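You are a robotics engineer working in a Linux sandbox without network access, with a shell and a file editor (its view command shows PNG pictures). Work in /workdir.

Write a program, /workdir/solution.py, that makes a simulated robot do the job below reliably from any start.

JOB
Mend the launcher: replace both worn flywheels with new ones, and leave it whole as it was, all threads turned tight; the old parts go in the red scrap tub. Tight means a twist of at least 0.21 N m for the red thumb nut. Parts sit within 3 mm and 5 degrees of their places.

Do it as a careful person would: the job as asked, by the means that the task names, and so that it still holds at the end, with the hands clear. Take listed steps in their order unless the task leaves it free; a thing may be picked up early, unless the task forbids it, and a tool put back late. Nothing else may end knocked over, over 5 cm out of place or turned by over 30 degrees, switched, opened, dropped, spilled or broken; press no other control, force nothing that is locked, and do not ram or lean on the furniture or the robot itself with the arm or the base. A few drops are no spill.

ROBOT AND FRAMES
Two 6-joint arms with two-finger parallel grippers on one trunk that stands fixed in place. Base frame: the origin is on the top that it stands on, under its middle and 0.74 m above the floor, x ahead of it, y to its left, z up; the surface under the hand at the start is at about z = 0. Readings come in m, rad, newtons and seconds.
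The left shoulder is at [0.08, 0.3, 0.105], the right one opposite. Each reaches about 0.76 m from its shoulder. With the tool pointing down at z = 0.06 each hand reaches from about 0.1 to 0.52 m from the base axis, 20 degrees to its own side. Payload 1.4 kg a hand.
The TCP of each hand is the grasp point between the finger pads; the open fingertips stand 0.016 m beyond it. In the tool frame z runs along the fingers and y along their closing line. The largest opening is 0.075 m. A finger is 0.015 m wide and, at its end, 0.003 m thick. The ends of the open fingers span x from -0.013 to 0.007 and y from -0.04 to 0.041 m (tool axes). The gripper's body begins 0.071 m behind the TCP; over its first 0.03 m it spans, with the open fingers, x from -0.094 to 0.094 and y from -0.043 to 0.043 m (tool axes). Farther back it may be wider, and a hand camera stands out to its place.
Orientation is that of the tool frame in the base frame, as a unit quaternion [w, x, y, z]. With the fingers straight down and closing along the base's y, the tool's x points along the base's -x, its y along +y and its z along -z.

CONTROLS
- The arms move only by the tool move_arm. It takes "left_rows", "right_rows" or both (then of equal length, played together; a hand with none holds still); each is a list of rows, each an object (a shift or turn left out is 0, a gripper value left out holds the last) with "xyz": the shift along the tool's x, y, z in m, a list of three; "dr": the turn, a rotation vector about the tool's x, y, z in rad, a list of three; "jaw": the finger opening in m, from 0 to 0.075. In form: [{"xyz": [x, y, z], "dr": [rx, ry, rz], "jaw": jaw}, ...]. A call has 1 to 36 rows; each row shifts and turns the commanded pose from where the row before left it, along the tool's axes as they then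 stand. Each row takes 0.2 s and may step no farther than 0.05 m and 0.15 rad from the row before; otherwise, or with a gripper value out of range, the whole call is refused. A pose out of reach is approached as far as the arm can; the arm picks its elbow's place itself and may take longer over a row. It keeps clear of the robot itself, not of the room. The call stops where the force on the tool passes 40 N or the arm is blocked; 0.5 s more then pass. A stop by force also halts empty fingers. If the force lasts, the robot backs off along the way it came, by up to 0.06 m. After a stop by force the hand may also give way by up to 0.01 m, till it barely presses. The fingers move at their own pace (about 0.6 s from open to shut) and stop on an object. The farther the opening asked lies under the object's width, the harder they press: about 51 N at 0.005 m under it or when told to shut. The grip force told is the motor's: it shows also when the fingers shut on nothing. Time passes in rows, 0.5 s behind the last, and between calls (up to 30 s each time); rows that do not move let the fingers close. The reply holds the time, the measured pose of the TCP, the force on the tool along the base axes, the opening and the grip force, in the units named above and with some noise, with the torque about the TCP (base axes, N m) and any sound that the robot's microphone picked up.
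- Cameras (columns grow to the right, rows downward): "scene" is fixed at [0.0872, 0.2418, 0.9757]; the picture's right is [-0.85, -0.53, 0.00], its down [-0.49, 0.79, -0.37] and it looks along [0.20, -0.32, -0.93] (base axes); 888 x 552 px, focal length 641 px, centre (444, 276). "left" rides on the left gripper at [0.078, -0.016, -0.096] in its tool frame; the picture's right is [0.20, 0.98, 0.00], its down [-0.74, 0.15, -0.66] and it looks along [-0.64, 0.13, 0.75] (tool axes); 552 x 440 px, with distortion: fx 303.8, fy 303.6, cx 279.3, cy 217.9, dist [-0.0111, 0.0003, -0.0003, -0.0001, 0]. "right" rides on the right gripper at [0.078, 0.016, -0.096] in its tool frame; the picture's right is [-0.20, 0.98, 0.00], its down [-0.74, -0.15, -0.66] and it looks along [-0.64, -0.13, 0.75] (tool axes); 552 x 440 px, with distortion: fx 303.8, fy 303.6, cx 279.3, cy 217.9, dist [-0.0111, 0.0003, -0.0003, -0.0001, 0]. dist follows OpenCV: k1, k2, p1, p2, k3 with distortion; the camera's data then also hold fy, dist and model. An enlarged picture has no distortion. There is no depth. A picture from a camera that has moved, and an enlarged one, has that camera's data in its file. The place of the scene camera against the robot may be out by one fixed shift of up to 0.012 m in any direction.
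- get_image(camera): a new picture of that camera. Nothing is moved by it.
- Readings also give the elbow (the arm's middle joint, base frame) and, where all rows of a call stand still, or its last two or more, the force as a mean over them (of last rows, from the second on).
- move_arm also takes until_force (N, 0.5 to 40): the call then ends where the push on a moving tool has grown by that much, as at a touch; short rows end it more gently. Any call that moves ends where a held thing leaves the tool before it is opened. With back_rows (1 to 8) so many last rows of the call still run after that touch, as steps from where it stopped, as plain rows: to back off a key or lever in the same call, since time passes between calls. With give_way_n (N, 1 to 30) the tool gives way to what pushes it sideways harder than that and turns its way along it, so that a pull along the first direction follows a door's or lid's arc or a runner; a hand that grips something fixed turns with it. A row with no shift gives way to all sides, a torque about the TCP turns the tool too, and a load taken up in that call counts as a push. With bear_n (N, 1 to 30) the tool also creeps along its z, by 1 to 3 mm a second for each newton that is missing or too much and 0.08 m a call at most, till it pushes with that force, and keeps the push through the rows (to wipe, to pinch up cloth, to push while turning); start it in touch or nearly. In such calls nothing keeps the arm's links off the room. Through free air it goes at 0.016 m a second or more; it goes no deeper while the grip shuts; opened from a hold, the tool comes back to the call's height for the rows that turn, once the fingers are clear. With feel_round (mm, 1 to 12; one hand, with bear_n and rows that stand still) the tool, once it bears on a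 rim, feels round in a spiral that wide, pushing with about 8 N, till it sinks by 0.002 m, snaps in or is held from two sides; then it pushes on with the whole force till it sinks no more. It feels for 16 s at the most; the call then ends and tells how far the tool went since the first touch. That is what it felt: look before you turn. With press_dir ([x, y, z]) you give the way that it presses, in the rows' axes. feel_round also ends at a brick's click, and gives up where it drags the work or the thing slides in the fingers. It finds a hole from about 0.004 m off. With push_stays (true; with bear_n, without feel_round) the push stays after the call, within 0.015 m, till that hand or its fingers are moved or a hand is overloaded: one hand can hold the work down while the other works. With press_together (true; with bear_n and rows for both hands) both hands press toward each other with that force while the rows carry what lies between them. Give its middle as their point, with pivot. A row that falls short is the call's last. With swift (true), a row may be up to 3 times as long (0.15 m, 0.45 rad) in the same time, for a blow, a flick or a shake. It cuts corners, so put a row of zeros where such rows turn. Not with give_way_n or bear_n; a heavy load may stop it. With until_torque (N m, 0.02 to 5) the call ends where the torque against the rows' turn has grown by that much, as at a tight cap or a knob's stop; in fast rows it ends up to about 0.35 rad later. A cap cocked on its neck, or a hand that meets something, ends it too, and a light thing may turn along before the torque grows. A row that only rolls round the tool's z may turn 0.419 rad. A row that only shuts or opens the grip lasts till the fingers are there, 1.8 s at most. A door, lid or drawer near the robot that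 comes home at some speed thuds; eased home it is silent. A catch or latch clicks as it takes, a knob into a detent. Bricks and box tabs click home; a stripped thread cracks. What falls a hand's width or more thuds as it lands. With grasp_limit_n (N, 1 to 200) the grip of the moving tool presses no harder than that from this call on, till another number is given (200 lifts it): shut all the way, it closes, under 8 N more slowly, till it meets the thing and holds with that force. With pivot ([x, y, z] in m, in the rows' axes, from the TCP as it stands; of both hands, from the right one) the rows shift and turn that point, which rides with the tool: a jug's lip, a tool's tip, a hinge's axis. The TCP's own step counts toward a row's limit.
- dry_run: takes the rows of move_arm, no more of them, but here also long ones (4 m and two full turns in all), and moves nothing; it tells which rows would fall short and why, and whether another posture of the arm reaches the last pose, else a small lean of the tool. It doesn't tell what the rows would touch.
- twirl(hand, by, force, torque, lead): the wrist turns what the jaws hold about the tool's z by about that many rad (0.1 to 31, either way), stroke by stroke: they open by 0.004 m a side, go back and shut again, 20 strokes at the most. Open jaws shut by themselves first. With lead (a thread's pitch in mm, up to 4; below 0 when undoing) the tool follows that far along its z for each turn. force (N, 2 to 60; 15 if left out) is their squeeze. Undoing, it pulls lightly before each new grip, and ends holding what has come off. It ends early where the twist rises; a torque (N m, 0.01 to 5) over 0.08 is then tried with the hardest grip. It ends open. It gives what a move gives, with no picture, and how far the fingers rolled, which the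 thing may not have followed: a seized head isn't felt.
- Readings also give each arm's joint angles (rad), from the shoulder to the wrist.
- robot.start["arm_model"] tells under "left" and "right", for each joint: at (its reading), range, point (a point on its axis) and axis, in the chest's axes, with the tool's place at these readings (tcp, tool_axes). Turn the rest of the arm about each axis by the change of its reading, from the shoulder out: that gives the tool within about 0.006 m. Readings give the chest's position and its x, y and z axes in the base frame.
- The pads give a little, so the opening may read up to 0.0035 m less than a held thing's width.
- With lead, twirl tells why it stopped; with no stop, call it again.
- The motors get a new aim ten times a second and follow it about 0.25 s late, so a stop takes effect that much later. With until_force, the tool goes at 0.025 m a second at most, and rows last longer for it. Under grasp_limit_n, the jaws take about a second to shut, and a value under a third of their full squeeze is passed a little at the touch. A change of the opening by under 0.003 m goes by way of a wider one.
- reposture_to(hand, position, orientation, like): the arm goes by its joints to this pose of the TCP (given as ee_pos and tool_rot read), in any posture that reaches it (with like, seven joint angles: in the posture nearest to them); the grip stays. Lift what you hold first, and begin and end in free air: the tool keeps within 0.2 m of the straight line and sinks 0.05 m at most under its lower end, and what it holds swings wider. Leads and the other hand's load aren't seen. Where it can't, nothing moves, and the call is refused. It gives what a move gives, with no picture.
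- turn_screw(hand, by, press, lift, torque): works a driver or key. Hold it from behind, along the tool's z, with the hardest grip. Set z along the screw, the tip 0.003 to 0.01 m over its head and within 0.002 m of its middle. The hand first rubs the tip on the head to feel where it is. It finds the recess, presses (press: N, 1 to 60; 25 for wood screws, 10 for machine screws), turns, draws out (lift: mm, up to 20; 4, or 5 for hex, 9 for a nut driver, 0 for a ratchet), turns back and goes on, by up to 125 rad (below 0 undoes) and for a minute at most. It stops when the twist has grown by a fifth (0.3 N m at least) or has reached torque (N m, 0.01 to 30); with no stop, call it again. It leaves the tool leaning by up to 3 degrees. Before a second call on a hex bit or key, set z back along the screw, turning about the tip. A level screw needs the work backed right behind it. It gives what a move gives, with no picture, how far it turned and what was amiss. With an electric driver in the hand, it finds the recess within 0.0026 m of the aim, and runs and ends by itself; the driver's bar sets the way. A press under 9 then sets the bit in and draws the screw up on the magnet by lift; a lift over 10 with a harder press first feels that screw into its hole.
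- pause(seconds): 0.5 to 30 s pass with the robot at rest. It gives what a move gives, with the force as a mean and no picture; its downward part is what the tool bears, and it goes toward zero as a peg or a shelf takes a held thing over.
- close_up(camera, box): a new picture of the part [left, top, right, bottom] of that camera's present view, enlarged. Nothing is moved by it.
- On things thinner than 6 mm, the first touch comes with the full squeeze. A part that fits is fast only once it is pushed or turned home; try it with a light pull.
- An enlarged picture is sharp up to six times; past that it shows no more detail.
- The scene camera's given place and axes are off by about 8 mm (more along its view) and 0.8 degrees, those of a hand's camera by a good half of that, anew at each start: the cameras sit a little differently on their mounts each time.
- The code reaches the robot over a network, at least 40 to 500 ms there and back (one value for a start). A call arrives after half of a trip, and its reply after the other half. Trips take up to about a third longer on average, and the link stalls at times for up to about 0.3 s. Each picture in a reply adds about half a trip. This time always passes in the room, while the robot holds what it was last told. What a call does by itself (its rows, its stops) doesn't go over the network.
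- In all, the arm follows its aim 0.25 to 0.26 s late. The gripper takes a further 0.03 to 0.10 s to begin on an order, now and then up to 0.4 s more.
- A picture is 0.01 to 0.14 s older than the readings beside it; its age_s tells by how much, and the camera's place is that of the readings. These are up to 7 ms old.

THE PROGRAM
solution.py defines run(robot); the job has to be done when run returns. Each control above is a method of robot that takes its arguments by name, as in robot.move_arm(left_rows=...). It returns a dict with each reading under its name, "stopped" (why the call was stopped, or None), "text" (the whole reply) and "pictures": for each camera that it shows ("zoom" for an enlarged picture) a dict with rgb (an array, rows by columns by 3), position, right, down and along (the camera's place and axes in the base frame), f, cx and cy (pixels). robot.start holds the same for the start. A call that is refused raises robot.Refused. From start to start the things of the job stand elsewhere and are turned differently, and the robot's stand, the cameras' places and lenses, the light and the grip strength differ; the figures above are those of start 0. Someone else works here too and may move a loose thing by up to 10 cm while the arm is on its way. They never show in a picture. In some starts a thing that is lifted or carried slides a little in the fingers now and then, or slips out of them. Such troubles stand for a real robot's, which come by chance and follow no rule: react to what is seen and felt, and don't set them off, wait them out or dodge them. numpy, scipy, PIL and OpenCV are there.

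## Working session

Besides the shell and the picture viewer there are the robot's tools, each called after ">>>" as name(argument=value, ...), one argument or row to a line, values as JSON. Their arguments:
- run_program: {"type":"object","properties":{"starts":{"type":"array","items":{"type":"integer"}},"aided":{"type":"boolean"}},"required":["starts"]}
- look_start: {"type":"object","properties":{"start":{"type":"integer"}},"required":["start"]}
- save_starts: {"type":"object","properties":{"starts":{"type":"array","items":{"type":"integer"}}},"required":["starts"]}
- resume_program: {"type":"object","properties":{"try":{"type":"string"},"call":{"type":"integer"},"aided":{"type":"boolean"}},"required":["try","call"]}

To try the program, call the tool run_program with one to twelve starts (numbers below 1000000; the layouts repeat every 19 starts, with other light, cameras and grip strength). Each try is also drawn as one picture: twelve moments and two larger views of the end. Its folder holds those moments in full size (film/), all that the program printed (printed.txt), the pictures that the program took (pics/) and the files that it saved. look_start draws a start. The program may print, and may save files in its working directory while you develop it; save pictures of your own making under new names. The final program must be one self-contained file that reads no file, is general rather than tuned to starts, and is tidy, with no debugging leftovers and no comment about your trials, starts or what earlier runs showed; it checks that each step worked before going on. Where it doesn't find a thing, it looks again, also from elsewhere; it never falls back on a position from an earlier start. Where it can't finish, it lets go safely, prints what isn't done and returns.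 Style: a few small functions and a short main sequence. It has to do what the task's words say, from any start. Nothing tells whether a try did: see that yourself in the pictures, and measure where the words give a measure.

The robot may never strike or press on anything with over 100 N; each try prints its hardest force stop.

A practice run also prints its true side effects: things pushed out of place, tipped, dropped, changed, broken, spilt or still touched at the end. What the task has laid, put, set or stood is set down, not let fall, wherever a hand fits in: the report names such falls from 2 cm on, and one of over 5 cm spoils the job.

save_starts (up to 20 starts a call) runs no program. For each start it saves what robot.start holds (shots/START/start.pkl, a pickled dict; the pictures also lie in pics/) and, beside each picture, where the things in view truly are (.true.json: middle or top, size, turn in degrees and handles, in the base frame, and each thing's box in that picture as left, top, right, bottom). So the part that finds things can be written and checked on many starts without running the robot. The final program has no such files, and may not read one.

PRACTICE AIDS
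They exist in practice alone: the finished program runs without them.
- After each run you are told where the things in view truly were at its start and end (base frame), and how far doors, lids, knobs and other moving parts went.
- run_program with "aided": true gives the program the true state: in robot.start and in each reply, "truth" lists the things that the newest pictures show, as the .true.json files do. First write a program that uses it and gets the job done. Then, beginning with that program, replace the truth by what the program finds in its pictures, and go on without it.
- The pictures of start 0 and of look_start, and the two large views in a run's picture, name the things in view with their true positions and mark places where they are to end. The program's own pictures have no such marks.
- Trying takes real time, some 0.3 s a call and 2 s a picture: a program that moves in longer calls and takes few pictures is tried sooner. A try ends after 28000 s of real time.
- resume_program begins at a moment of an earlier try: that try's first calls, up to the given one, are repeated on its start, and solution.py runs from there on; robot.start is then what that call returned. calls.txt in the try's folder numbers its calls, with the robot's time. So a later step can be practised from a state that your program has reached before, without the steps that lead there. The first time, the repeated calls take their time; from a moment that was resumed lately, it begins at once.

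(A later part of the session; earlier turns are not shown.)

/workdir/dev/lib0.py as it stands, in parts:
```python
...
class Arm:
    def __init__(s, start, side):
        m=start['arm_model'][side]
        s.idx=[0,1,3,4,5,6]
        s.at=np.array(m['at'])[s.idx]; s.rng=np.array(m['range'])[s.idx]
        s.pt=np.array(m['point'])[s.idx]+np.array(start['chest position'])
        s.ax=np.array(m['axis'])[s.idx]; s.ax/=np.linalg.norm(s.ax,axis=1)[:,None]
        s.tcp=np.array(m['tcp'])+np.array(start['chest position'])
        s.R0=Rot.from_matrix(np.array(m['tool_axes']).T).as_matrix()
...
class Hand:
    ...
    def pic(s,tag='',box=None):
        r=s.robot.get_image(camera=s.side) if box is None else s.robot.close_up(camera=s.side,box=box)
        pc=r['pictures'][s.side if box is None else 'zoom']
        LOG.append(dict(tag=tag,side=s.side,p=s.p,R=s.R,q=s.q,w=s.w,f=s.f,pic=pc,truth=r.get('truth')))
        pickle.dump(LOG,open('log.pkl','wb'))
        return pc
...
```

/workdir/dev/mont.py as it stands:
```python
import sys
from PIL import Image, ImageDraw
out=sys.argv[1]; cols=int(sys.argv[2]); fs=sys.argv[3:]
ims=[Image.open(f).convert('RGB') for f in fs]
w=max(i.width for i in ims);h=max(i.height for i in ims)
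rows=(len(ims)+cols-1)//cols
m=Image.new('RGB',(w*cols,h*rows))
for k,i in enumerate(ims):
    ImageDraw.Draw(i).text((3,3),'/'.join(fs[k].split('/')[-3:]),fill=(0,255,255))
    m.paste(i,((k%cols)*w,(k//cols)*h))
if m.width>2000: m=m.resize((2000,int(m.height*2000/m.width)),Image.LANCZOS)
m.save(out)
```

```bash
cd /workdir; ls runs; cat runs/*_start4/printed.txt
```

```text
002_start0
003_start0
003_start15
003_start4
003_start5
up           t=1.8 left p=[0.3955 0.2963 0.1827] z=[ 0.13  -0.002 -0.992] f=[-2.8  0.7 -3.2] m=[ 0.   -0.04 -0.05] w=0.0749 g=0.1 q=[0.01  0.335 1.185 1.492 1.569 0.007] stop=None []
up           t=3.7 right p=[ 0.3967 -0.2968  0.1886] z=[ 0.15   0.002 -0.989] f=[-0.3 -1.  -1.6] m=[ 0.03 -0.03 -0.02] w=0.0749 g=0.0 q=[0.009 0.326 1.173 1.492 1.571 0.009] stop=None []
at           t=5.8 left p=[0.2233 0.183  0.1879] z=[ 0.076 -0.05  -0.996] f=[1.  0.1 0.2] m=[-0.01  0.05 -0.04] w=0.0749 g=0.0 q=[ 0.623 -0.155  1.705  1.501  1.574  0.005] stop=None []
   err [ 0.0023 -0.002   0.0029] [-0.1878 -0.6489  0.1036]
at           t=7.0 left p=[0.2191 0.1863 0.162 ] z=[ 0.003  0.001 -1.   ] f=[0.4 0.1 1.6] m=[ 0.    0.02 -0.01] w=0.0749 g=0.1 q=[ 0.621 -0.117  1.787  1.47   1.573  0.003] stop=None []
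   err [-0.0019  0.0013  0.002 ] [ 0.0742 -0.144   0.1295]
at           t=9.4 left p=[0.2216 0.1852 0.1571] z=[-0.005  0.006 -1.   ] f=[ 2.5 -0.7  2.4] m=[-0.02 -0.07 -0.07] w=0.0749 g=0.2 q=[ 0.483 -0.143  1.831  1.459  1.574  0.66 ] stop=None []
   err [ 0.0006  0.0002 -0.0029] [ 0.3218  0.2592 -0.3384]
at           t=13.2 left p=[0.2229 0.1853 0.1605] z=[ 0.003 -0.003 -1.   ] f=[ 2.2 -1.4  0.4] m=[0.01 0.   0.03] w=0.0749 g=0.0 q=[ 0.749 -0.147  1.82   1.464  1.571 -0.653] stop=None []
   err [0.0019 0.0003 0.0005] [-0.1494 -0.1738  1.0059]
at           t=15.0 left p=[0.2236 0.0767 0.1592] z=[-0.003 -0.001 -1.   ] f=[-2.7  3.7 -2.9] m=[-0.02 -0.01 -0.04] w=0.0749 g=0.1 q=[ 0.939  0.195  1.475  1.471  1.567 -0.01 ] stop=None []
   err [-0.0024  0.0017 -0.0008] [-0.0507  0.1539 -0.6888]
at           t=17.3 left p=[0.2265 0.0721 0.1594] z=[-0.001  0.004 -1.   ] f=[ 1.7 -1.9  1. ] m=[-0.01  0.01  0.06] w=0.0749 g=0.0 q=[ 1.038  0.175  1.499  1.471  1.571 -0.684] stop=None []
   err [ 0.0005 -0.0029 -0.0006] [0.2489 0.0608 0.6453]
at           t=21.3 left p=[0.2252 0.0768 0.1589] z=[-0.    -0.004 -1.   ] f=[-3.8  3.  -3.2] m=[-0.02 -0.02  0.01] w=0.0749 g=0.1 q=[0.833 0.154 1.525 1.463 1.569 0.681] stop=None []
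   err [-0.0008  0.0018 -0.0011] [-0.2287  0.0155 -0.9862]
at           t=23.9 left p=[0.2273 0.0752 0.2142] z=[ 0.121 -0.151 -0.981] f=[ 2.2 -4.1  3.7] m=[0.02 0.02 0.05] w=0.0749 g=0.0 q=[0.934 0.082 1.363 1.503 1.578 0.012] stop=None []
   err [ 0.0013  0.0002 -0.0008] [ 0.4177 -0.0195  0.8772]
at           t=25.8 left p=[0.1965 0.1737 0.2664] z=[ 0.341 -0.325 -0.882] f=[ 0.  -2.5  3. ] m=[ 0.03 -0.07  0.01] w=0.0749 g=0.0 q=[ 0.74  -0.424  1.581  1.494  1.56  -0.01 ] stop=None []
   err [ 0.0005 -0.0013  0.0014] [-0.5495 -0.2955 -0.6716]
home         t=28.1 left p=[0.3254 0.3008 0.1988] z=[ 0.132  0.002 -0.991] f=[-4.7  0.  -4.4] m=[-0.03 -0.01 -0.03] w=0.0749 g=0.1 q=[-0.002  0.061  1.45   1.497  1.573 -0.002] stop=None []
at           t=31.1 right p=[ 0.2303 -0.0356  0.1865] z=[ 0.071  0.1   -0.992] f=[-2.8 -5.7 -4.2] m=[ 0.07 -0.01 -0.02] w=0.0749 g=0.0 q=[1.002 0.255 1.274 1.491 1.578 0.005] stop=None []
   err [-0.0007 -0.0006  0.0015] [-0.0394 -0.3232 -0.1105]
at           t=32.2 right p=[ 0.2315 -0.0333  0.1626] z=[ 0.021  0.025 -0.999] f=[-1.4 -0.3 -0.9] m=[ 0.03 -0.04  0.  ] w=0.0749 g=0.0 q=[1.    0.332 1.281 1.496 1.574 0.003] stop=None []
   err [0.0005 0.0017 0.0026] [ 0.4639 -0.559  -0.0491]
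at           t=34.6 right p=[ 0.2322 -0.0362  0.1573] z=[-0.006 -0.011 -1.   ] f=[1.3 3.7 0.9] m=[-0.02 -0.01 -0.05] w=0.0749 g=0.0 q=[ 1.084  0.312  1.335  1.506  1.569 -0.709] stop=None []
   err [ 0.0012 -0.0012 -0.0027] [-0.6093  0.3382 -0.3505]
at           t=38.4 right p=[ 0.2297 -0.0342  0.1589] z=[-0.006 -0.001 -1.   ] f=[0.8 2.2 1.3] m=[-0.03 -0.01  0.04] w=0.0749 g=0.0 q=[0.911 0.309 1.332 1.504 1.567 0.695] stop=None []
   err [-0.0013  0.0008 -0.0011] [-0.034   0.3421  1.0622]
at           t=41.1 right p=[0.2277 0.0729 0.1627] z=[ 0.085  0.166 -0.982] f=[-2.7 -8.2 -5.6] m=[ 0.05  0.04 -0.05] w=0.0749 g=0.0 q=[1.152 0.604 0.864 1.487 1.581 0.01 ] stop=None []
   err [ 0.0017 -0.0021  0.0027] [ 0.1863 -0.6106 -0.7703]
at           t=43.5 right p=[0.2255 0.0771 0.1574] z=[ 0.058  0.136 -0.989] f=[0.6 3.7 0.9] m=[-0.01 -0.02  0.03] w=0.0749 g=0.0 q=[1.082 0.592 0.915 1.487 1.559 0.719] stop=None []
   err [-0.0005  0.0021 -0.0026] [-0.5721  0.297   0.5064]
at           t=47.3 right p=[0.2273 0.0743 0.1594] z=[ 0.062  0.146 -0.987] f=[-1.6 -3.5 -2.4] m=[ 0.01 -0.01 -0.07] w=0.0749 g=0.0 q=[ 1.225  0.567  0.946  1.468  1.58  -0.714] stop=None []
   err [ 0.0013 -0.0007 -0.0006] [ 0.0877  0.2885 -0.8514]
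at           t=49.8 right p=[0.2239 0.0756 0.2147] z=[ 0.128  0.308 -0.943] f=[2.1 4.1 3.1] m=[-0.04 -0.01  0.05] w=0.0749 g=0.1 q=[ 1.159  0.513  0.799  1.489  1.566 -0.017] stop=None []
   err [-0.0021  0.0006 -0.0003] [ 0.0247 -0.0165  1.2832]
at           t=51.6 right p=[ 0.1948 -0.0235  0.2661] z=[ 0.178  0.356 -0.917] f=[0.6 3.5 3.8] m=[0.03 0.01 0.01] w=0.0749 g=0.1 q=[1.117 0.073 1.169 1.489 1.576 0.01 ] stop=None []
   err [-0.0012  0.0015  0.0011] [ 0.5134 -0.2289 -0.3359]
home         t=54.8 right p=[ 0.3274 -0.3022  0.2019] z=[ 0.142  0.002 -0.99 ] f=[0.4 0.3 0.9] m=[0.04 0.   0.08] w=0.0749 g=0.0 q=[-0.007  0.065  1.435  1.501  1.567 -0.012] stop=None []
```

```bash
cd /workdir; ls runs/003_start4/pics | grep png | tr '\n' ' '; python3 dev/mont.py /tmp/a.png 4 $(ls runs/003_start4/pics/*_left.png | tail -9) $(ls runs/003_start4/pics/*_right.png | tail -9 | head -7)
```

```text
000_left.png 000_right.png 000_scene.png 001_left.png 002_zoom.png 004_right.png 005_zoom.png 009_left.png 011_left.png 013_left.png 016_left.png 018_left.png 020_left.png 023_left.png 025_left.png 027_left.png 031_right.png 033_right.png 036_right.png 038_right.png 041_right.png 043_right.png 046_right.png 048_right.png 050_right.png 
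```

View /tmp/a.png

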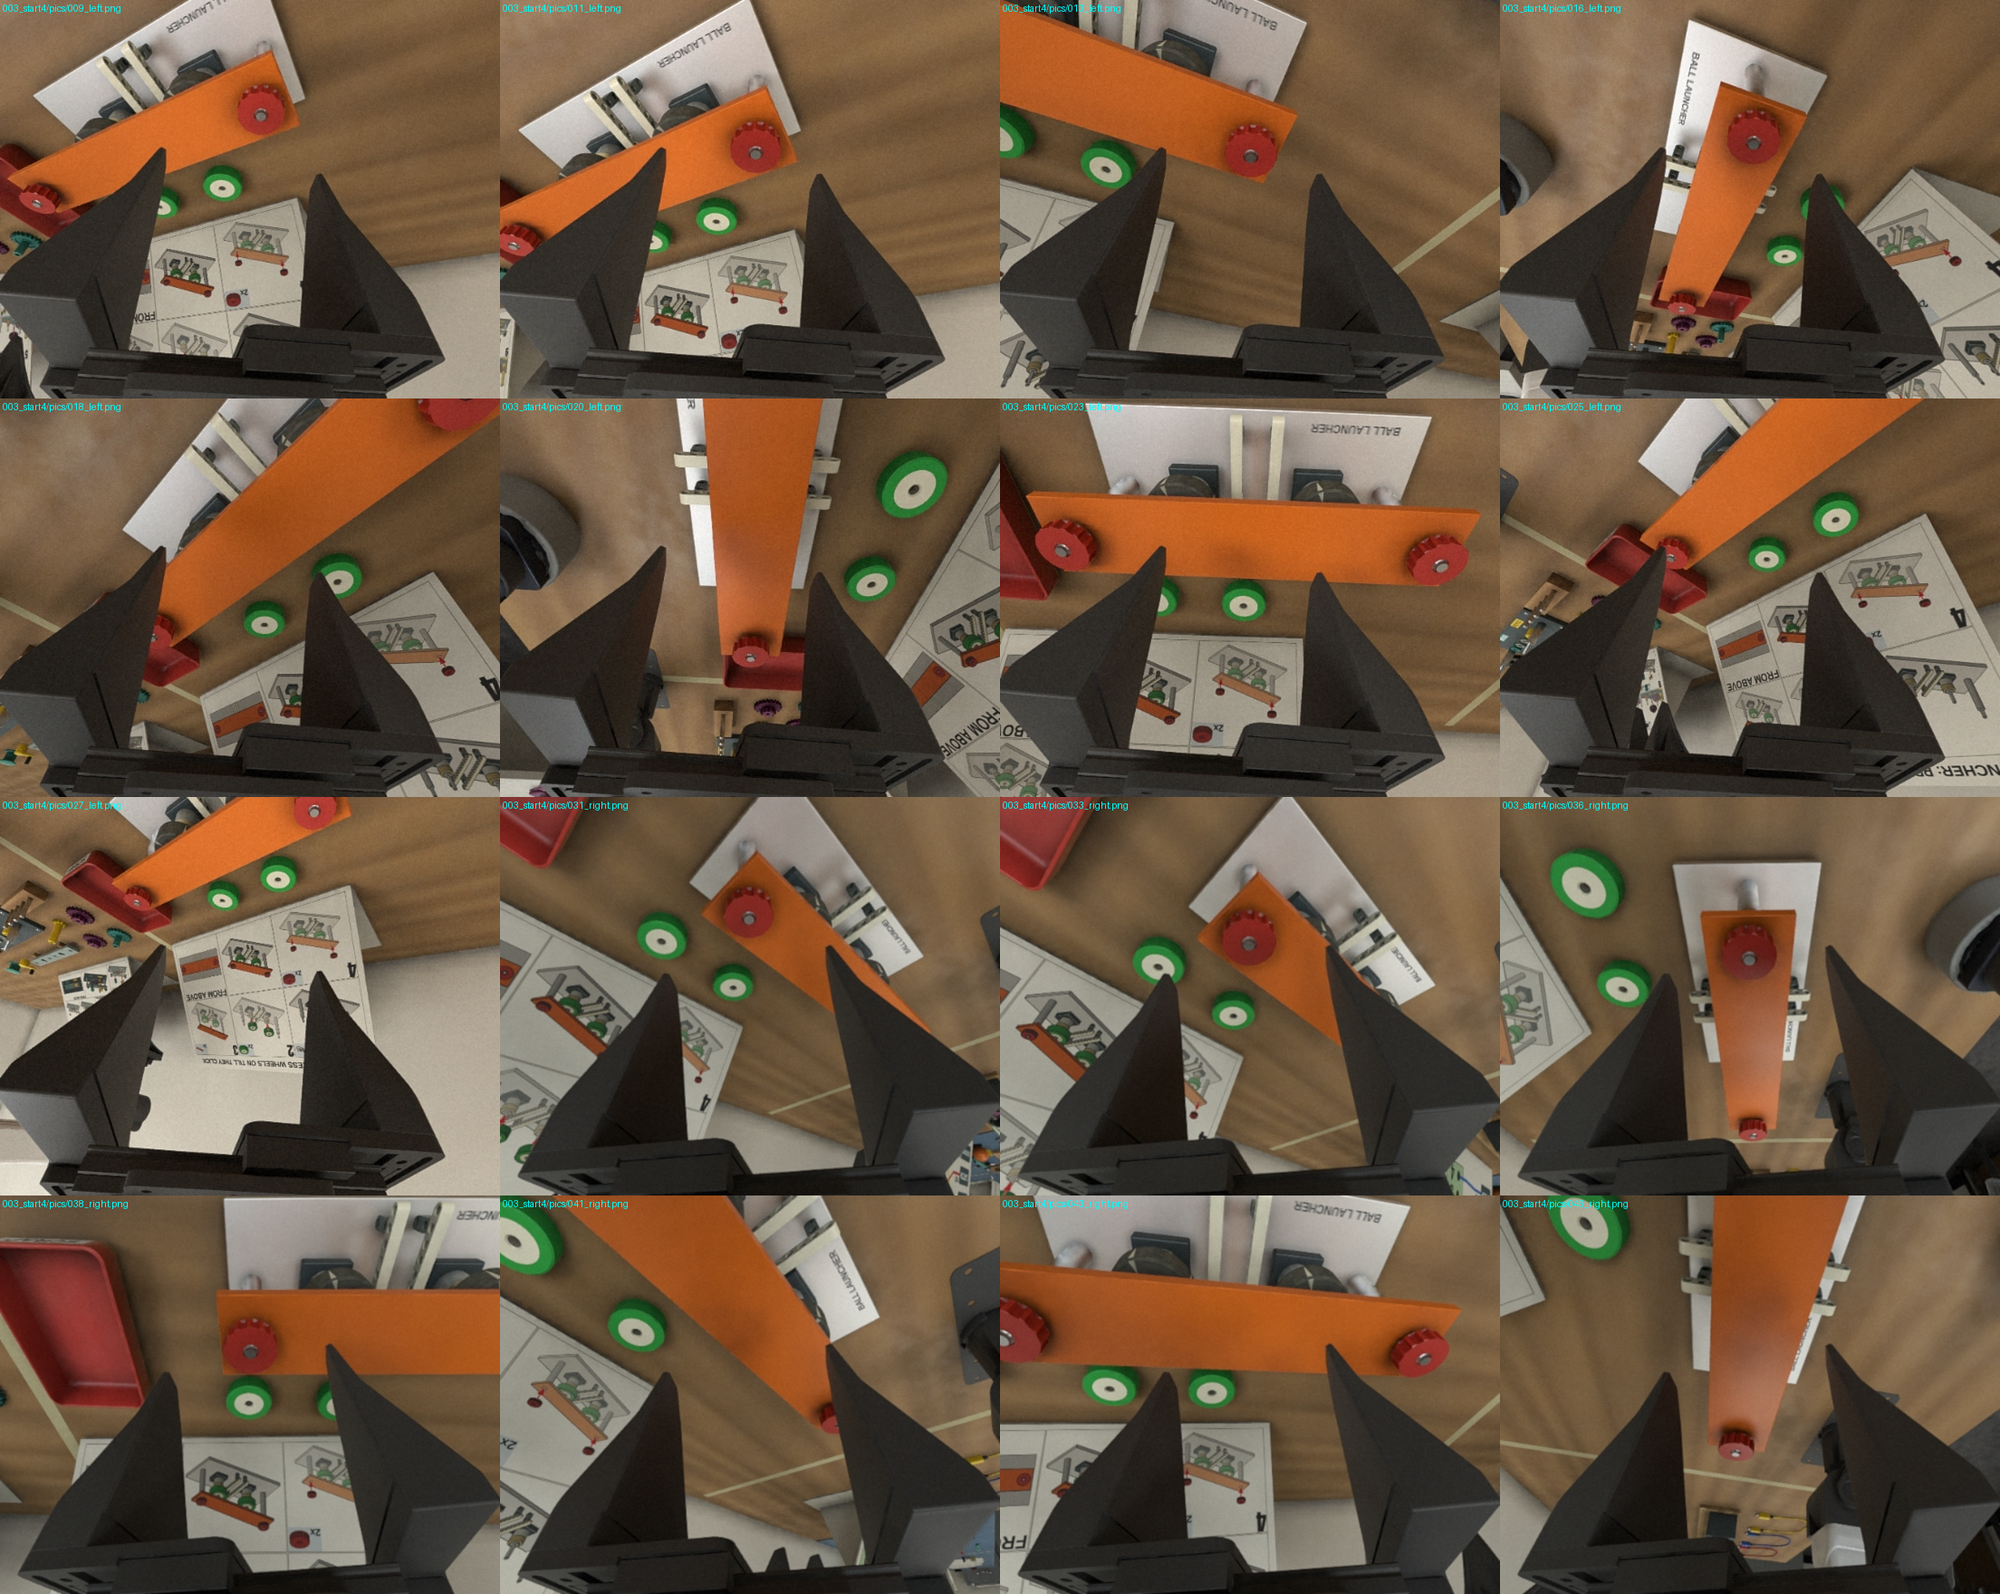

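```bash
cd /workdir/dev; cat > col.py <<'EOF'
import pickle,numpy as np,cv2,sys
from PIL import Image
# colour survey: hsv + chromaticity maps
ims=[]
for s,k in ((0,6),(4,17),(5,9),(15,8)):
    L=pickle.load(open(f'/workdir/runs/003_start{s}/log.pkl','rb'))
    rgb=L[k]['pic']['rgb']; f=cv2.GaussianBlur(rgb.astype(np.float32),(0,0),0.7)+6
    a=np.log(f[...,0]/f[...,1]); b=np.log(f[...,1]/f[...,2])
    row=[rgb]+[cv2.applyColorMap(np.clip((x+0.5)/2*255,0,255).astype(np.uint8),cv2.COLORMAP_TURBO)[...,::-1] for x in (a,b)]
    ims.append(np.hstack(row))
Image.fromarray(np.vstack(ims)).save('/tmp/a.png')
EOF
python3 col.py
```

```text
(no output)
```

View /tmp/a.png

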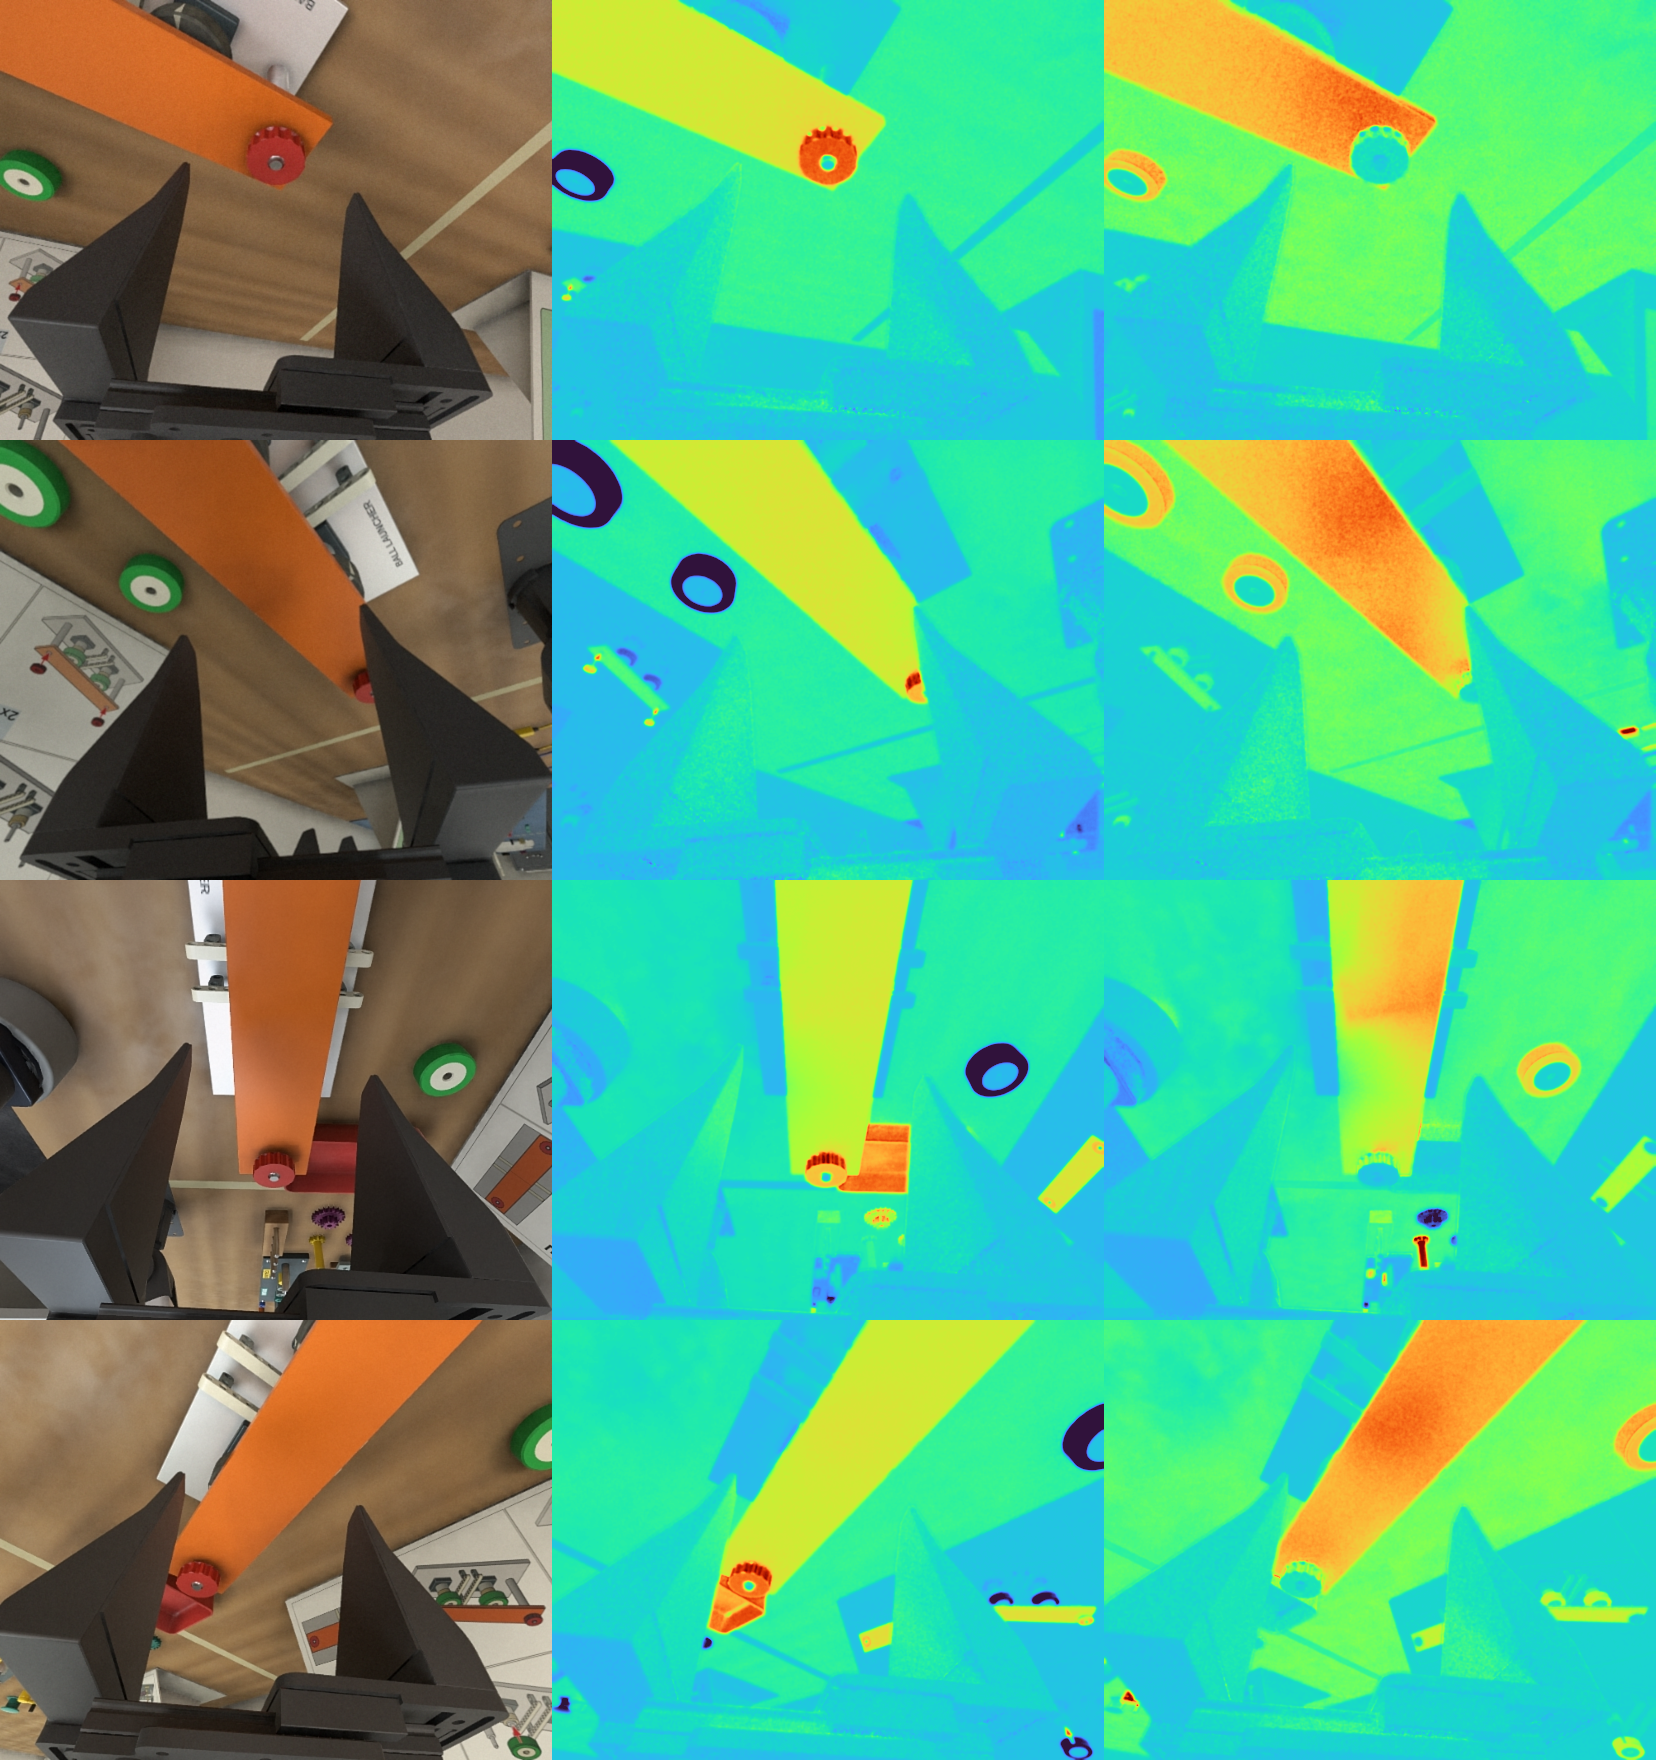

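```bash
cd /workdir/dev; cat > vis0.py <<'EOF'
import numpy as np, cv2
from scipy.spatial.transform import Rotation as Rot
def rv(v): return cv2.Rodrigues(np.asarray(v,float))[0]
def vr(R): return Rot.from_matrix(R).as_rotvec()
def pose(p=(0,0,0),R=np.eye(3)):
    T=np.eye(4);T[:3,:3]=R;T[:3,3]=p;return T
def inv(T): return pose(-T[:3,:3].T@T[:3,3],T[:3,:3].T)
def apply(T,X): return np.asarray(X)@T[:3,:3].T+T[:3,3]
def box(lo,hi,bevel=0.0):
    lo,hi=np.array(lo,float),np.array(hi,float);out=[]
    for k in range(3):
        cut=np.where(np.arange(3)==k,0,bevel)
        out+=[np.where([i&1,i&2,i&4],hi-cut,lo+cut) for i in range(8)]
    return np.array(out)
def rings(x,*rz,n=72):
    a=np.arange(n)*2*np.pi/n
    return np.vstack([np.c_[x+r*np.cos(a),r*np.sin(a),np.full(n,z)] for r,z in rz])
class View:
    def __init__(s,pic):
        s.rgb=pic['rgb'];s.h,s.w=s.rgb.shape[:2]
        s.f=np.array([pic['f'],pic.get('fy',pic['f'])]);s.c=np.array([pic['cx'],pic['cy']])-CH
        s.dist=np.array(pic.get('dist',np.zeros(5)),float)
        s.T=pose(pic['position'],Rot.from_matrix(np.c_[pic['right'],pic['down'],pic['along']]).as_matrix())
        g=cv2.GaussianBlur(s.rgb.astype(np.float32),(0,0),0.7)+6
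        s.img=s.rgb.astype(np.float32)
        a=np.log(g[...,0]/g[...,1]);b=np.log(g[...,1]/g[...,2]);v=g.max(2)
        s.a,s.b,s.v=a,b,v
        m={}
        m['orange']=(a>0.52)&(b>0.33)&(b>0.55*a)
        m['red']=(a>0.52)&~m['orange']
        m['green']=a<-0.3
        neutral=(a<0.2)&(b<0.27)&~m['green']
        m['light']=neutral&(v>95)
        m['table']=~neutral&(a<0.52)&(a>0.12)&(v>60)
        m['dark']=(a<0.52)&~m['green']&~m['light']&~m['table']
        s.m={k:x.astype(np.float32) for k,x in m.items()}
    def distort(s,n):
        x,y=n[...,0],n[...,1];r2=x*x+y*y;k1,k2,p1,p2,k3=s.dist
        k=1+r2*(k1+r2*(k2+r2*k3))
        return np.stack([x*k+2*p1*x*y+p2*(r2+2*x*x),y*k+p1*(r2+2*y*y)+2*p2*x*y],-1)*s.f+s.c
    def px(s,X): return s.distort(X[...,:2]/X[...,2:])
    def ray(s,u):
        u=np.asarray(u,float);n=(u-s.c)/s.f
        for _ in range(8): n=n+(u-s.distort(n))/s.f
        return np.concatenate([n,np.ones(n.shape[:-1]+(1,))],-1)
CH=0.5
def sample(img,u):
    u=u.astype(np.float32)
    return cv2.remap(img,u[...,0],u[...,1],cv2.INTER_LINEAR,borderMode=cv2.BORDER_CONSTANT,borderValue=0)
def outline(view,T,pts,gap=4.0):
    X=apply(T,pts);X=X[X[:,2]>0.02]
    if len(X)<3: return np.zeros((0,3)),np.zeros((0,2)),np.zeros((0,2))
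    n=X[:,:2]/X[:,2:]
    idx=cv2.convexHull((n*1000).astype(np.float32),returnPoints=False)[:,0]
    idx=np.r_[idx,idx[0]];n=n[idx];z=X[idx,2]
    d=np.diff(n,axis=0);l=np.linalg.norm(d,axis=1)+1e-12;cum=np.r_[0,np.cumsum(l)]
    t=np.arange(0.5*gap/view.f[0],cum[-1],gap/view.f[0]);k=np.searchsorted(cum,t)-1;a=(t-cum[k])/l[k]
    m=n[k]+a[:,None]*d[k];zz=1/((1-a)/z[k]+a/z[k+1])
    nor=np.c_[d[k,1],-d[k,0]]/l[k,None]
    nor*=np.sign(((m-n.mean(0))*nor).sum(1))[:,None]
    u=view.distort(m)
    ok=(np.abs(m)<1.6).all(1)&(u[:,0]>3)&(u[:,0]<view.w-4)&(u[:,1]>3)&(u[:,1]<view.h-4)
    return (np.c_[m,np.ones(len(m))]*zz[:,None])[ok],u[ok],nor[ok]
def edges(view,u,nor,inside,outside,reach):
    s=np.arange(-reach-6,reach+7,dtype=float)
    U=u[:,None]+s[None,:,None]*nor[:,None]
    mi=sample(sum(view.m[c] for c in inside),U);mo=sample(sum(view.m[c] for c in outside),U)
    n=2*reach+1
    sc=sum(mi[:,6-k:6-k+n] for k in (2,3,4))*sum(mo[:,6+k:6+k+n] for k in (2,3,4))/9
    sc2=sc+0.1*(mi[:,5:5+n]+mo[:,7:7+n])-0.3*np.abs(s[6:-6])/(reach+3)
    j=sc2.argmax(1);ok=sc[np.arange(len(j)),j]>0.6;s0=s[6:-6][j]
    t=np.arange(-3,3.01,0.5)
    for _ in range(2):
        P=sample(view.img,u[:,None]+(s0[:,None]+t)[...,None]*nor[:,None])
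        P=(P/255)**2.2
        ci,co=P[:,:2].mean(1),P[:,-2:].mean(1);dc=ci-co
        w=np.clip(((P-co[:,None])*dc[:,None]).sum(2)/((dc*dc).sum(1)[:,None]+1e-9),-0.2,1.2)
        s0=s0+np.clip((w.mean(1)-0.5)*6.5,-1.5,1.5)
    return s0,ok
def fit(view,T0,bodies,reaches,sig=(0.01,0.06),origin=None,dbg=None):
    """T0: object in camera. prior about camera-origin rotation"""
    T=T0.copy()
    for reach in reaches:
        Xs,Us,Ns,Ws,Ids=[],[],[],[],[]
        for bi,(pts,inside,outside,wt) in enumerate(bodies):
            X,u,nor=outline(view,T,pts)
            if not len(u):continue
            s0,ok=edges(view,u,nor,inside,outside,reach)
            Xs.append(apply(inv(T),X[ok]));Us.append((u+s0[:,None]*nor)[ok]);Ns.append(nor[ok]);Ws.append(np.full(ok.sum(),wt));Ids.append(np.full(ok.sum(),bi))
        X,U,N,W,I=map(np.concatenate,(Xs,Us,Ns,Ws,Ids))
        for it in range(6):
            Y=apply(T,X);r=((view.px(Y)-U)*N).sum(1)
            g=np.c_[N*view.f/Y[:,2:],-(N*view.f*Y[:,:2]).sum(1)/Y[:,2]**2]
            J=np.c_[g,np.cross(Y,g)]
            c=max(0.5,reach/(3+it))
            w=W/(1+(r/c)**2)**2/max(1,c)**2
            D=T@inv(T0);e=np.r_[D[:3,3],vr(D[:3,:3])];P=np.repeat(1/np.array(sig)**2,3)
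            H=J.T@(J*w[:,None])+np.diag(P)
            d=-np.linalg.solve(H,J.T@(w*r)+P*e)
            T=pose(d[:3],rv(d[3:]))@T
    return T,dict(X=X,U=U,N=N,r=r,I=I,H=H,W=W)
def draw(view,T,bodies,info=None,k=2):
    im=cv2.resize(view.rgb,None,fx=k,fy=k,interpolation=cv2.INTER_CUBIC)
    for b in bodies:
        X,u,n=outline(view,T,b[0])
        for p in u: cv2.circle(im,tuple(((p+0.5)*k).astype(int)),1,(0,0,255),-1)
    if info:
        for p,r in zip(info['U'],info['r']): cv2.circle(im,tuple(((p+0.5)*k).astype(int)),1,(0,255,0) if abs(r)<0.7 else (255,255,0),-1)
    return im
EOF
cat > t1.py <<'EOF'
from vis0 import *
import pickle
from PIL import Image
np.set_printoptions(precision=2,suppress=True,linewidth=170)
B=[(box([-.128,-.026,.1],[.128,.026,.108],.0006),['orange'],['table','light'],1),
   (box([-.13,-.06,0],[.13,.06,.008],.001),['light'],['table'],1)]+[(rings(x,(.0145,.1215),(.0145,.109)),['red'],['orange','table'],.3) for x in (-.11,.11)]
ims=[];out=[]
for s in (0,4,5,15):
    L=pickle.load(open(f'/workdir/runs/003_start{s}/log.pkl','rb'))
    import json
    tr=[t for t in json.load(open(f'/workdir/shots/{s}/pics/000_scene.true.json'))['things'] if t['name']=='red thumb nut']
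    a,b=np.array(tr[0]['centre']),np.array(tr[1]['centre']); c=(a+b)/2
    W=pose([c[0],c[1],0],rv([0,0,np.arctan2(b[1]-a[1],b[0]-a[0])]))
    for k,l in enumerate(L):
        if l['tag']!='view':continue
        v=View(l['pic']);T,info=fit(v,inv(v.T)@W,B,(40,25,12,6,3,3))
        C=W@inv(T); tool=pose(l['p'],l['R']); true=C@inv(v.T)@tool
        e=vr(true[:3,:3]@tool[:3,:3].T)
        yaw=l['q'][0]*(-1 if l['side']=='left' else 1); Rz=rv([0,0,-yaw])
        print(s,k,l['side'][0],l['q'],'dp',Rz@(true[:3,3]-l['p'])*1000,'dr',np.degrees(Rz@e),'n',(np.abs(info['r'])<0.7).sum(),len(info['r']),'mad %.2f'%np.median(np.abs(info['r'])))
        out.append((s,k,l,T,W,info))
        if s==4 and k in(5,7,9,17): ims.append(draw(v,T,B,info))
pickle.dump(out,open('fit1.pkl','wb'))
Image.fromarray(np.vstack([np.hstack(ims[:2]),np.hstack(ims[2:4])])).save('/tmp/a.png')
EOF
python3 t1.py
```

```text
0 4 l [ 0.55 -0.17  1.72  1.5   1.58  0.  ] dp [1.52 0.24 7.18] dr [ 3.72 -3.32 -3.79] n 182 240 mad 0.18
0 5 l [ 0.55 -0.12  1.8   1.47  1.57  0.01] dp [-0.02 -0.42  1.77] dr [ 4.85 -6.48 -4.42] n 197 245 mad 0.18
0 6 l [ 0.41 -0.15  1.84  1.46  1.57  0.66] dp [-3.15 -0.88  2.69] dr [ 3.23 -3.83 -4.77] n 182 215 mad 0.16
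0 7 l [ 0.67 -0.16  1.83  1.47  1.57 -0.65] dp [ 7.67 -2.25  8.05] dr [ 4.27 -3.2  -3.79] n 143 228 mad 0.40
0 8 l [ 0.94  0.12  1.56  1.47  1.57 -0.01] dp [-0.53  3.26  7.92] dr [ 1.73 -3.5  -4.72] n 154 211 mad 0.20
0 9 l [ 1.04  0.09  1.59  1.46  1.57 -0.69] dp [11.23 -4.46  7.1 ] dr [ 3.52 -4.31 -4.1 ] n 164 188 mad 0.13
0 10 l [0.84 0.09 1.59 1.46 1.57 0.69] dp [ 1.96 -7.75  2.35] dr [ 4.32 -4.29 -4.44] n 274 371 mad 0.20
0 11 l [ 0.93 -0.01  1.46  1.49  1.57  0.01] dp [-0.44  3.21 14.18] dr [ 2.46 -2.55 -3.42] n 139 169 mad 0.14
0 12 l [ 0.75 -0.52  1.63  1.5   1.56 -0.01] dp [-1.02 -3.28 13.28] dr [ 4.62 -3.97 -1.64] n 92 116 mad 0.13
0 13 r [1.12 0.24 1.3  1.47 1.58 0.01] dp [ -8.22 -13.5   -5.  ] dr [-1.76  4.43 -3.15] n 166 236 mad 0.36
0 14 r [1.11 0.32 1.3  1.49 1.57 0.  ] dp [ -7.92 -13.43  -4.05] dr [-2.05  4.   -3.04] n 179 240 mad 0.32
0 15 r [ 1.21  0.31  1.33  1.51  1.57 -0.7 ] dp [ -9.62 -15.09  -5.  ] dr [-1.19  4.26 -2.88] n 166 232 mad 0.29
0 16 r [1.03 0.29 1.35 1.5  1.57 0.7 ] dp [ -7.96 -11.71  -3.93] dr [-2.29  3.31 -2.54] n 221 282 mad 0.16
0 17 r [1.19 0.64 0.81 1.49 1.58 0.01] dp [-10.98 -13.46  -8.51] dr [-3.66  3.03 -3.14] n 144 182 mad 0.19
0 18 r [1.13 0.63 0.85 1.5  1.56 0.71] dp [-10.96 -14.55 -10.38] dr [-2.93  3.11 -2.51] n 273 363 mad 0.23
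0 19 r [ 1.26  0.62  0.86  1.5   1.57 -0.71] dp [-16.7  -16.86  -8.04] dr [-0.24  3.59 -2.86] n 139 165 mad 0.22
0 20 r [ 1.2   0.55  0.75  1.5   1.57 -0.01] dp [-11.01  -6.41 -11.37] dr [-4.23  2.6  -2.66] n 129 165 mad 0.28
0 21 r [ 1.16  0.11  1.13  1.5   1.57 -0.  ] dp [-7.51 -9.49 -7.8 ] dr [-1.21  4.17 -2.93] n 137 193 mad 0.38
4 4 l [ 0.62 -0.15  1.71  1.5   1.57  0.01] dp [-2.36 -2.61  0.91] dr [-0.92 -0.74  1.15] n 163 276 mad 0.45
4 5 l [ 0.62 -0.12  1.79  1.47  1.57  0.  ] dp [-1.99 -2.33  0.34] dr [-1.   -0.48  1.32] n 212 310 mad 0.32
4 6 l [ 0.48 -0.14  1.83  1.46  1.57  0.66] dp [-4.99 -2.93  2.37] dr [-1.85 -1.11  1.12] n 213 245 mad 0.18
4 7 l [ 0.75 -0.15  1.82  1.46  1.57 -0.65] dp [ 1.1  -1.43  2.76] dr [-0.99  0.19  1.59] n 163 275 mad 0.46
4 8 l [ 0.94  0.2   1.48  1.47  1.57 -0.01] dp [-0.98 -4.92 -0.18] dr [ 0.92 -1.13  2.29] n 177 251 mad 0.23
4 9 l [ 1.04  0.17  1.5   1.47  1.57 -0.68] dp [-2.41  0.08 -0.77] dr [-1.61 -1.17  1.61] n 188 202 mad 0.15
4 10 l [0.83 0.15 1.52 1.46 1.57 0.68] dp [-3.41 -5.28  1.78] dr [-1.68 -0.71  1.3 ] n 313 429 mad 0.20
4 11 l [0.93 0.08 1.36 1.5  1.58 0.01] dp [-7.78 -1.74  3.24] dr [-1.04 -1.27  1.17] n 149 173 mad 0.12
4 12 l [ 0.74 -0.42  1.58  1.49  1.56 -0.01] dp [-5.16 -6.99  2.72] dr [-0.23 -1.28  0.97] n 107 144 mad 0.16
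4 13 r [1.   0.26 1.27 1.49 1.58 0.01] dp [ 0.19  2.24 -4.42] dr [-0.47  1.53  1.33] n 212 274 mad 0.23
4 14 r [1.   0.33 1.28 1.5  1.57 0.  ] dp [ 0.48  1.73 -5.38] dr [-0.31  1.37  1.38] n 192 263 mad 0.22
4 15 r [ 1.08  0.31  1.33  1.51  1.57 -0.71] dp [-0.63  1.81 -7.93] dr [-0.02  2.37  0.76] n 205 286 mad 0.31
4 16 r [0.91 0.31 1.33 1.5  1.57 0.69] dp [ 0.85  0.2  -6.85] dr [-0.14 -0.09  1.63] n 196 235 mad 0.15
4 17 r [1.15 0.6  0.86 1.49 1.58 0.01] dp [-6.15 -2.51 -7.1 ] dr [-0.04  0.55  1.57] n 187 207 mad 0.12
4 18 r [1.08 0.59 0.92 1.49 1.56 0.72] dp [  0.78  -0.08 -10.84] dr [-2.31 -0.48  1.62] n 271 350 mad 0.23
4 19 r [ 1.23  0.57  0.95  1.47  1.58 -0.71] dp [ -2.21   0.84 -10.29] dr [0.26 2.02 1.27] n 156 188 mad 0.28
4 20 r [ 1.16  0.51  0.8   1.49  1.57 -0.02] dp [-5.01  1.97 -6.3 ] dr [-0.39  0.87  1.95] n 152 175 mad 0.11
4 21 r [1.12 0.07 1.17 1.49 1.58 0.01] dp [ 2.37  6.96 -1.84] dr [-0.78  2.31  1.36] n 158 210 mad 0.37
5 4 l [ 0.6  -0.15  1.71  1.49  1.57  0.  ] dp [ 2.33 -3.67 -0.04] dr [ 0.34 -0.23  1.33] n 164 240 mad 0.29
5 5 l [ 0.61 -0.11  1.77  1.48  1.57  0.01] dp [ 2.03 -4.8  -8.35] dr [ 3.42 -3.95  0.99] n 151 241 mad 0.41
5 6 l [ 0.47 -0.14  1.82  1.46  1.57  0.65] dp [ 4.32  0.94 -6.94] dr [-0.27 -0.59  0.44] n 180 238 mad 0.22
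5 7 l [ 0.73 -0.14  1.81  1.46  1.57 -0.64] dp [ 4.43 -5.42 -6.22] dr [1.27 0.27 1.13] n 170 255 mad 0.35
5 8 l [ 0.93  0.19  1.48  1.47  1.57 -0.  ] dp [ 6.9  -5.84 -2.49] dr [0.07 0.12 1.36] n 152 189 mad 0.13
5 9 l [ 1.03  0.17  1.51  1.47  1.57 -0.69] dp [ 0.55 -3.76 -7.37] dr [ 0.48 -1.01  1.15] n 164 178 mad 0.12
5 10 l [0.83 0.16 1.51 1.47 1.57 0.69] dp [ 5.81 -2.43 -8.37] dr [ 1.47 -1.58  0.72] n 233 345 mad 0.17
5 11 l [0.93 0.07 1.38 1.5  1.58 0.02] dp [ 1.6  -0.85  0.85] dr [-0.15  0.47  1.57] n 139 157 mad 0.10
5 12 l [ 0.73 -0.43  1.58  1.5   1.57 -0.01] dp [ 4.76 -6.92 -3.3 ] dr [ 1.4  -1.35  1.31] n 95 141 mad 0.21
5 13 r [1.   0.24 1.3  1.47 1.58 0.  ] dp [-7.21 -0.62 -5.02] dr [-5.14  1.07 -2.54] n 125 225 mad 0.49
5 14 r [1.01 0.33 1.29 1.49 1.57 0.  ] dp [-4.92 -4.31 -5.53] dr [-4.95  1.17 -2.55] n 134 223 mad 0.42
5 15 r [ 1.1   0.33  1.31  1.51  1.57 -0.7 ] dp [-4.85 -6.88 -4.11] dr [-1.06  4.   -1.88] n 150 195 mad 0.28
5 16 r [0.92 0.32 1.31 1.52 1.57 0.7 ] dp [-5.94 -4.31  0.15] dr [-1.71  1.47 -1.22] n 153 226 mad 0.38
5 17 r [1.15 0.61 0.85 1.49 1.58 0.  ] dp [-9.33 -5.17 -6.62] dr [-4.72  0.77 -1.81] n 157 182 mad 0.17
5 18 r [1.09 0.59 0.92 1.48 1.56 0.72] dp [-5.68 -8.1  -9.14] dr [-2.69  1.42 -1.29] n 254 356 mad 0.27
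5 19 r [ 1.22  0.59  0.91  1.49  1.58 -0.72] dp [-7.97 -7.26 -6.89] dr [-0.29  3.89 -1.37] n 100 117 mad 0.15
5 20 r [ 1.16  0.52  0.79  1.49  1.57 -0.  ] dp [-0.26 -0.87 -5.15] dr [-0.47  2.54 -0.94] n 101 116 mad 0.15
5 21 r [1.11 0.08 1.16 1.49 1.57 0.  ] dp [-10.86   4.98 -11.75] dr [-4.24  0.66 -1.3 ] n 136 204 mad 0.34
15 4 l [ 0.69 -0.02  1.59  1.5   1.58  0.01] dp [ 3.18 -1.07  3.52] dr [-0.31 -0.4  -1.27] n 182 250 mad 0.29
15 5 l [0.69 0.01 1.66 1.46 1.57 0.01] dp [ 3.04 -0.01  3.1 ] dr [-0.28 -0.46 -1.1 ] n 198 263 mad 0.29
15 6 l [ 0.57 -0.01  1.7   1.46  1.57  0.67] dp [-0.27  1.54  1.45] dr [-1.12 -1.25 -1.75] n 181 242 mad 0.23
15 7 l [ 0.8  -0.01  1.7   1.45  1.57 -0.67] dp [ 7.8  -2.81  0.75] dr [-0.7   0.58 -0.94] n 226 312 mad 0.31
15 8 l [ 0.89  0.35  1.26  1.49  1.57 -0.  ] dp [0.92 0.99 1.19] dr [-0.67 -0.43 -1.39] n 196 211 mad 0.09
15 9 l [ 0.97  0.35  1.29  1.49  1.57 -0.71] dp [ 3.64 -1.66 -0.9 ] dr [-1.22 -0.5  -1.27] n 187 207 mad 0.12
15 10 l [0.8  0.35 1.27 1.5  1.57 0.7 ] dp [-0.7   1.97  0.85] dr [-1.48 -0.36 -1.67] n 247 370 mad 0.20
15 11 l [0.88 0.23 1.2  1.48 1.58 0.02] dp [0.8  0.88 3.43] dr [-0.14 -0.24 -1.44] n 148 165 mad 0.11
15 12 l [ 0.71 -0.21  1.43  1.49  1.57 -0.01] dp [ 0.28 -3.31  9.17] dr [ 0.59  0.11 -1.54] n 124 139 mad 0.13
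15 13 r [0.79 0.33 1.19 1.48 1.58 0.  ] dp [-0.39 -7.62  2.42] dr [-3.29  1.11  2.  ] n 151 224 mad 0.26
15 14 r [ 0.79  0.38  1.21  1.49  1.57 -0.01] dp [ 0.56 -8.47  1.43] dr [-3.05  1.01  2.26] n 153 234 mad 0.33
15 15 r [ 0.89  0.37  1.26  1.49  1.57 -0.7 ] dp [ 6.68 -7.33 -0.48] dr [-2.86  1.69  2.5 ] n 128 187 mad 0.33
15 16 r [0.72 0.36 1.26 1.49 1.57 0.7 ] dp [-1.83 -7.69 -2.39] dr [-1.91  1.37  3.11] n 160 224 mad 0.19
15 17 r [1.02 0.6  0.88 1.5  1.58 0.01] dp [ 0.11 -9.36 -3.01] dr [-4.72 -0.73  2.26] n 166 247 mad 0.23
15 18 r [0.96 0.57 0.95 1.49 1.56 0.72] dp [-0.53 -5.87 -3.63] dr [-2.72  1.47  2.84] n 270 371 mad 0.19
15 19 r [ 1.1   0.56  0.94  1.5   1.58 -0.72] dp [  2.2  -11.77  -1.74] dr [-2.13  0.98  2.52] n 122 132 mad 0.09
15 20 r [ 1.04  0.48  0.85  1.48  1.57 -0.01] dp [ 1.68 -2.72 -0.29] dr [-5.37  1.61  1.11] n 120 165 mad 0.17
15 21 r [0.94 0.06 1.18 1.49 1.57 0.  ] dp [ 0.75 -5.03 -1.47] dr [-4.07  0.84  1.74] n 134 210 mad 0.34
```

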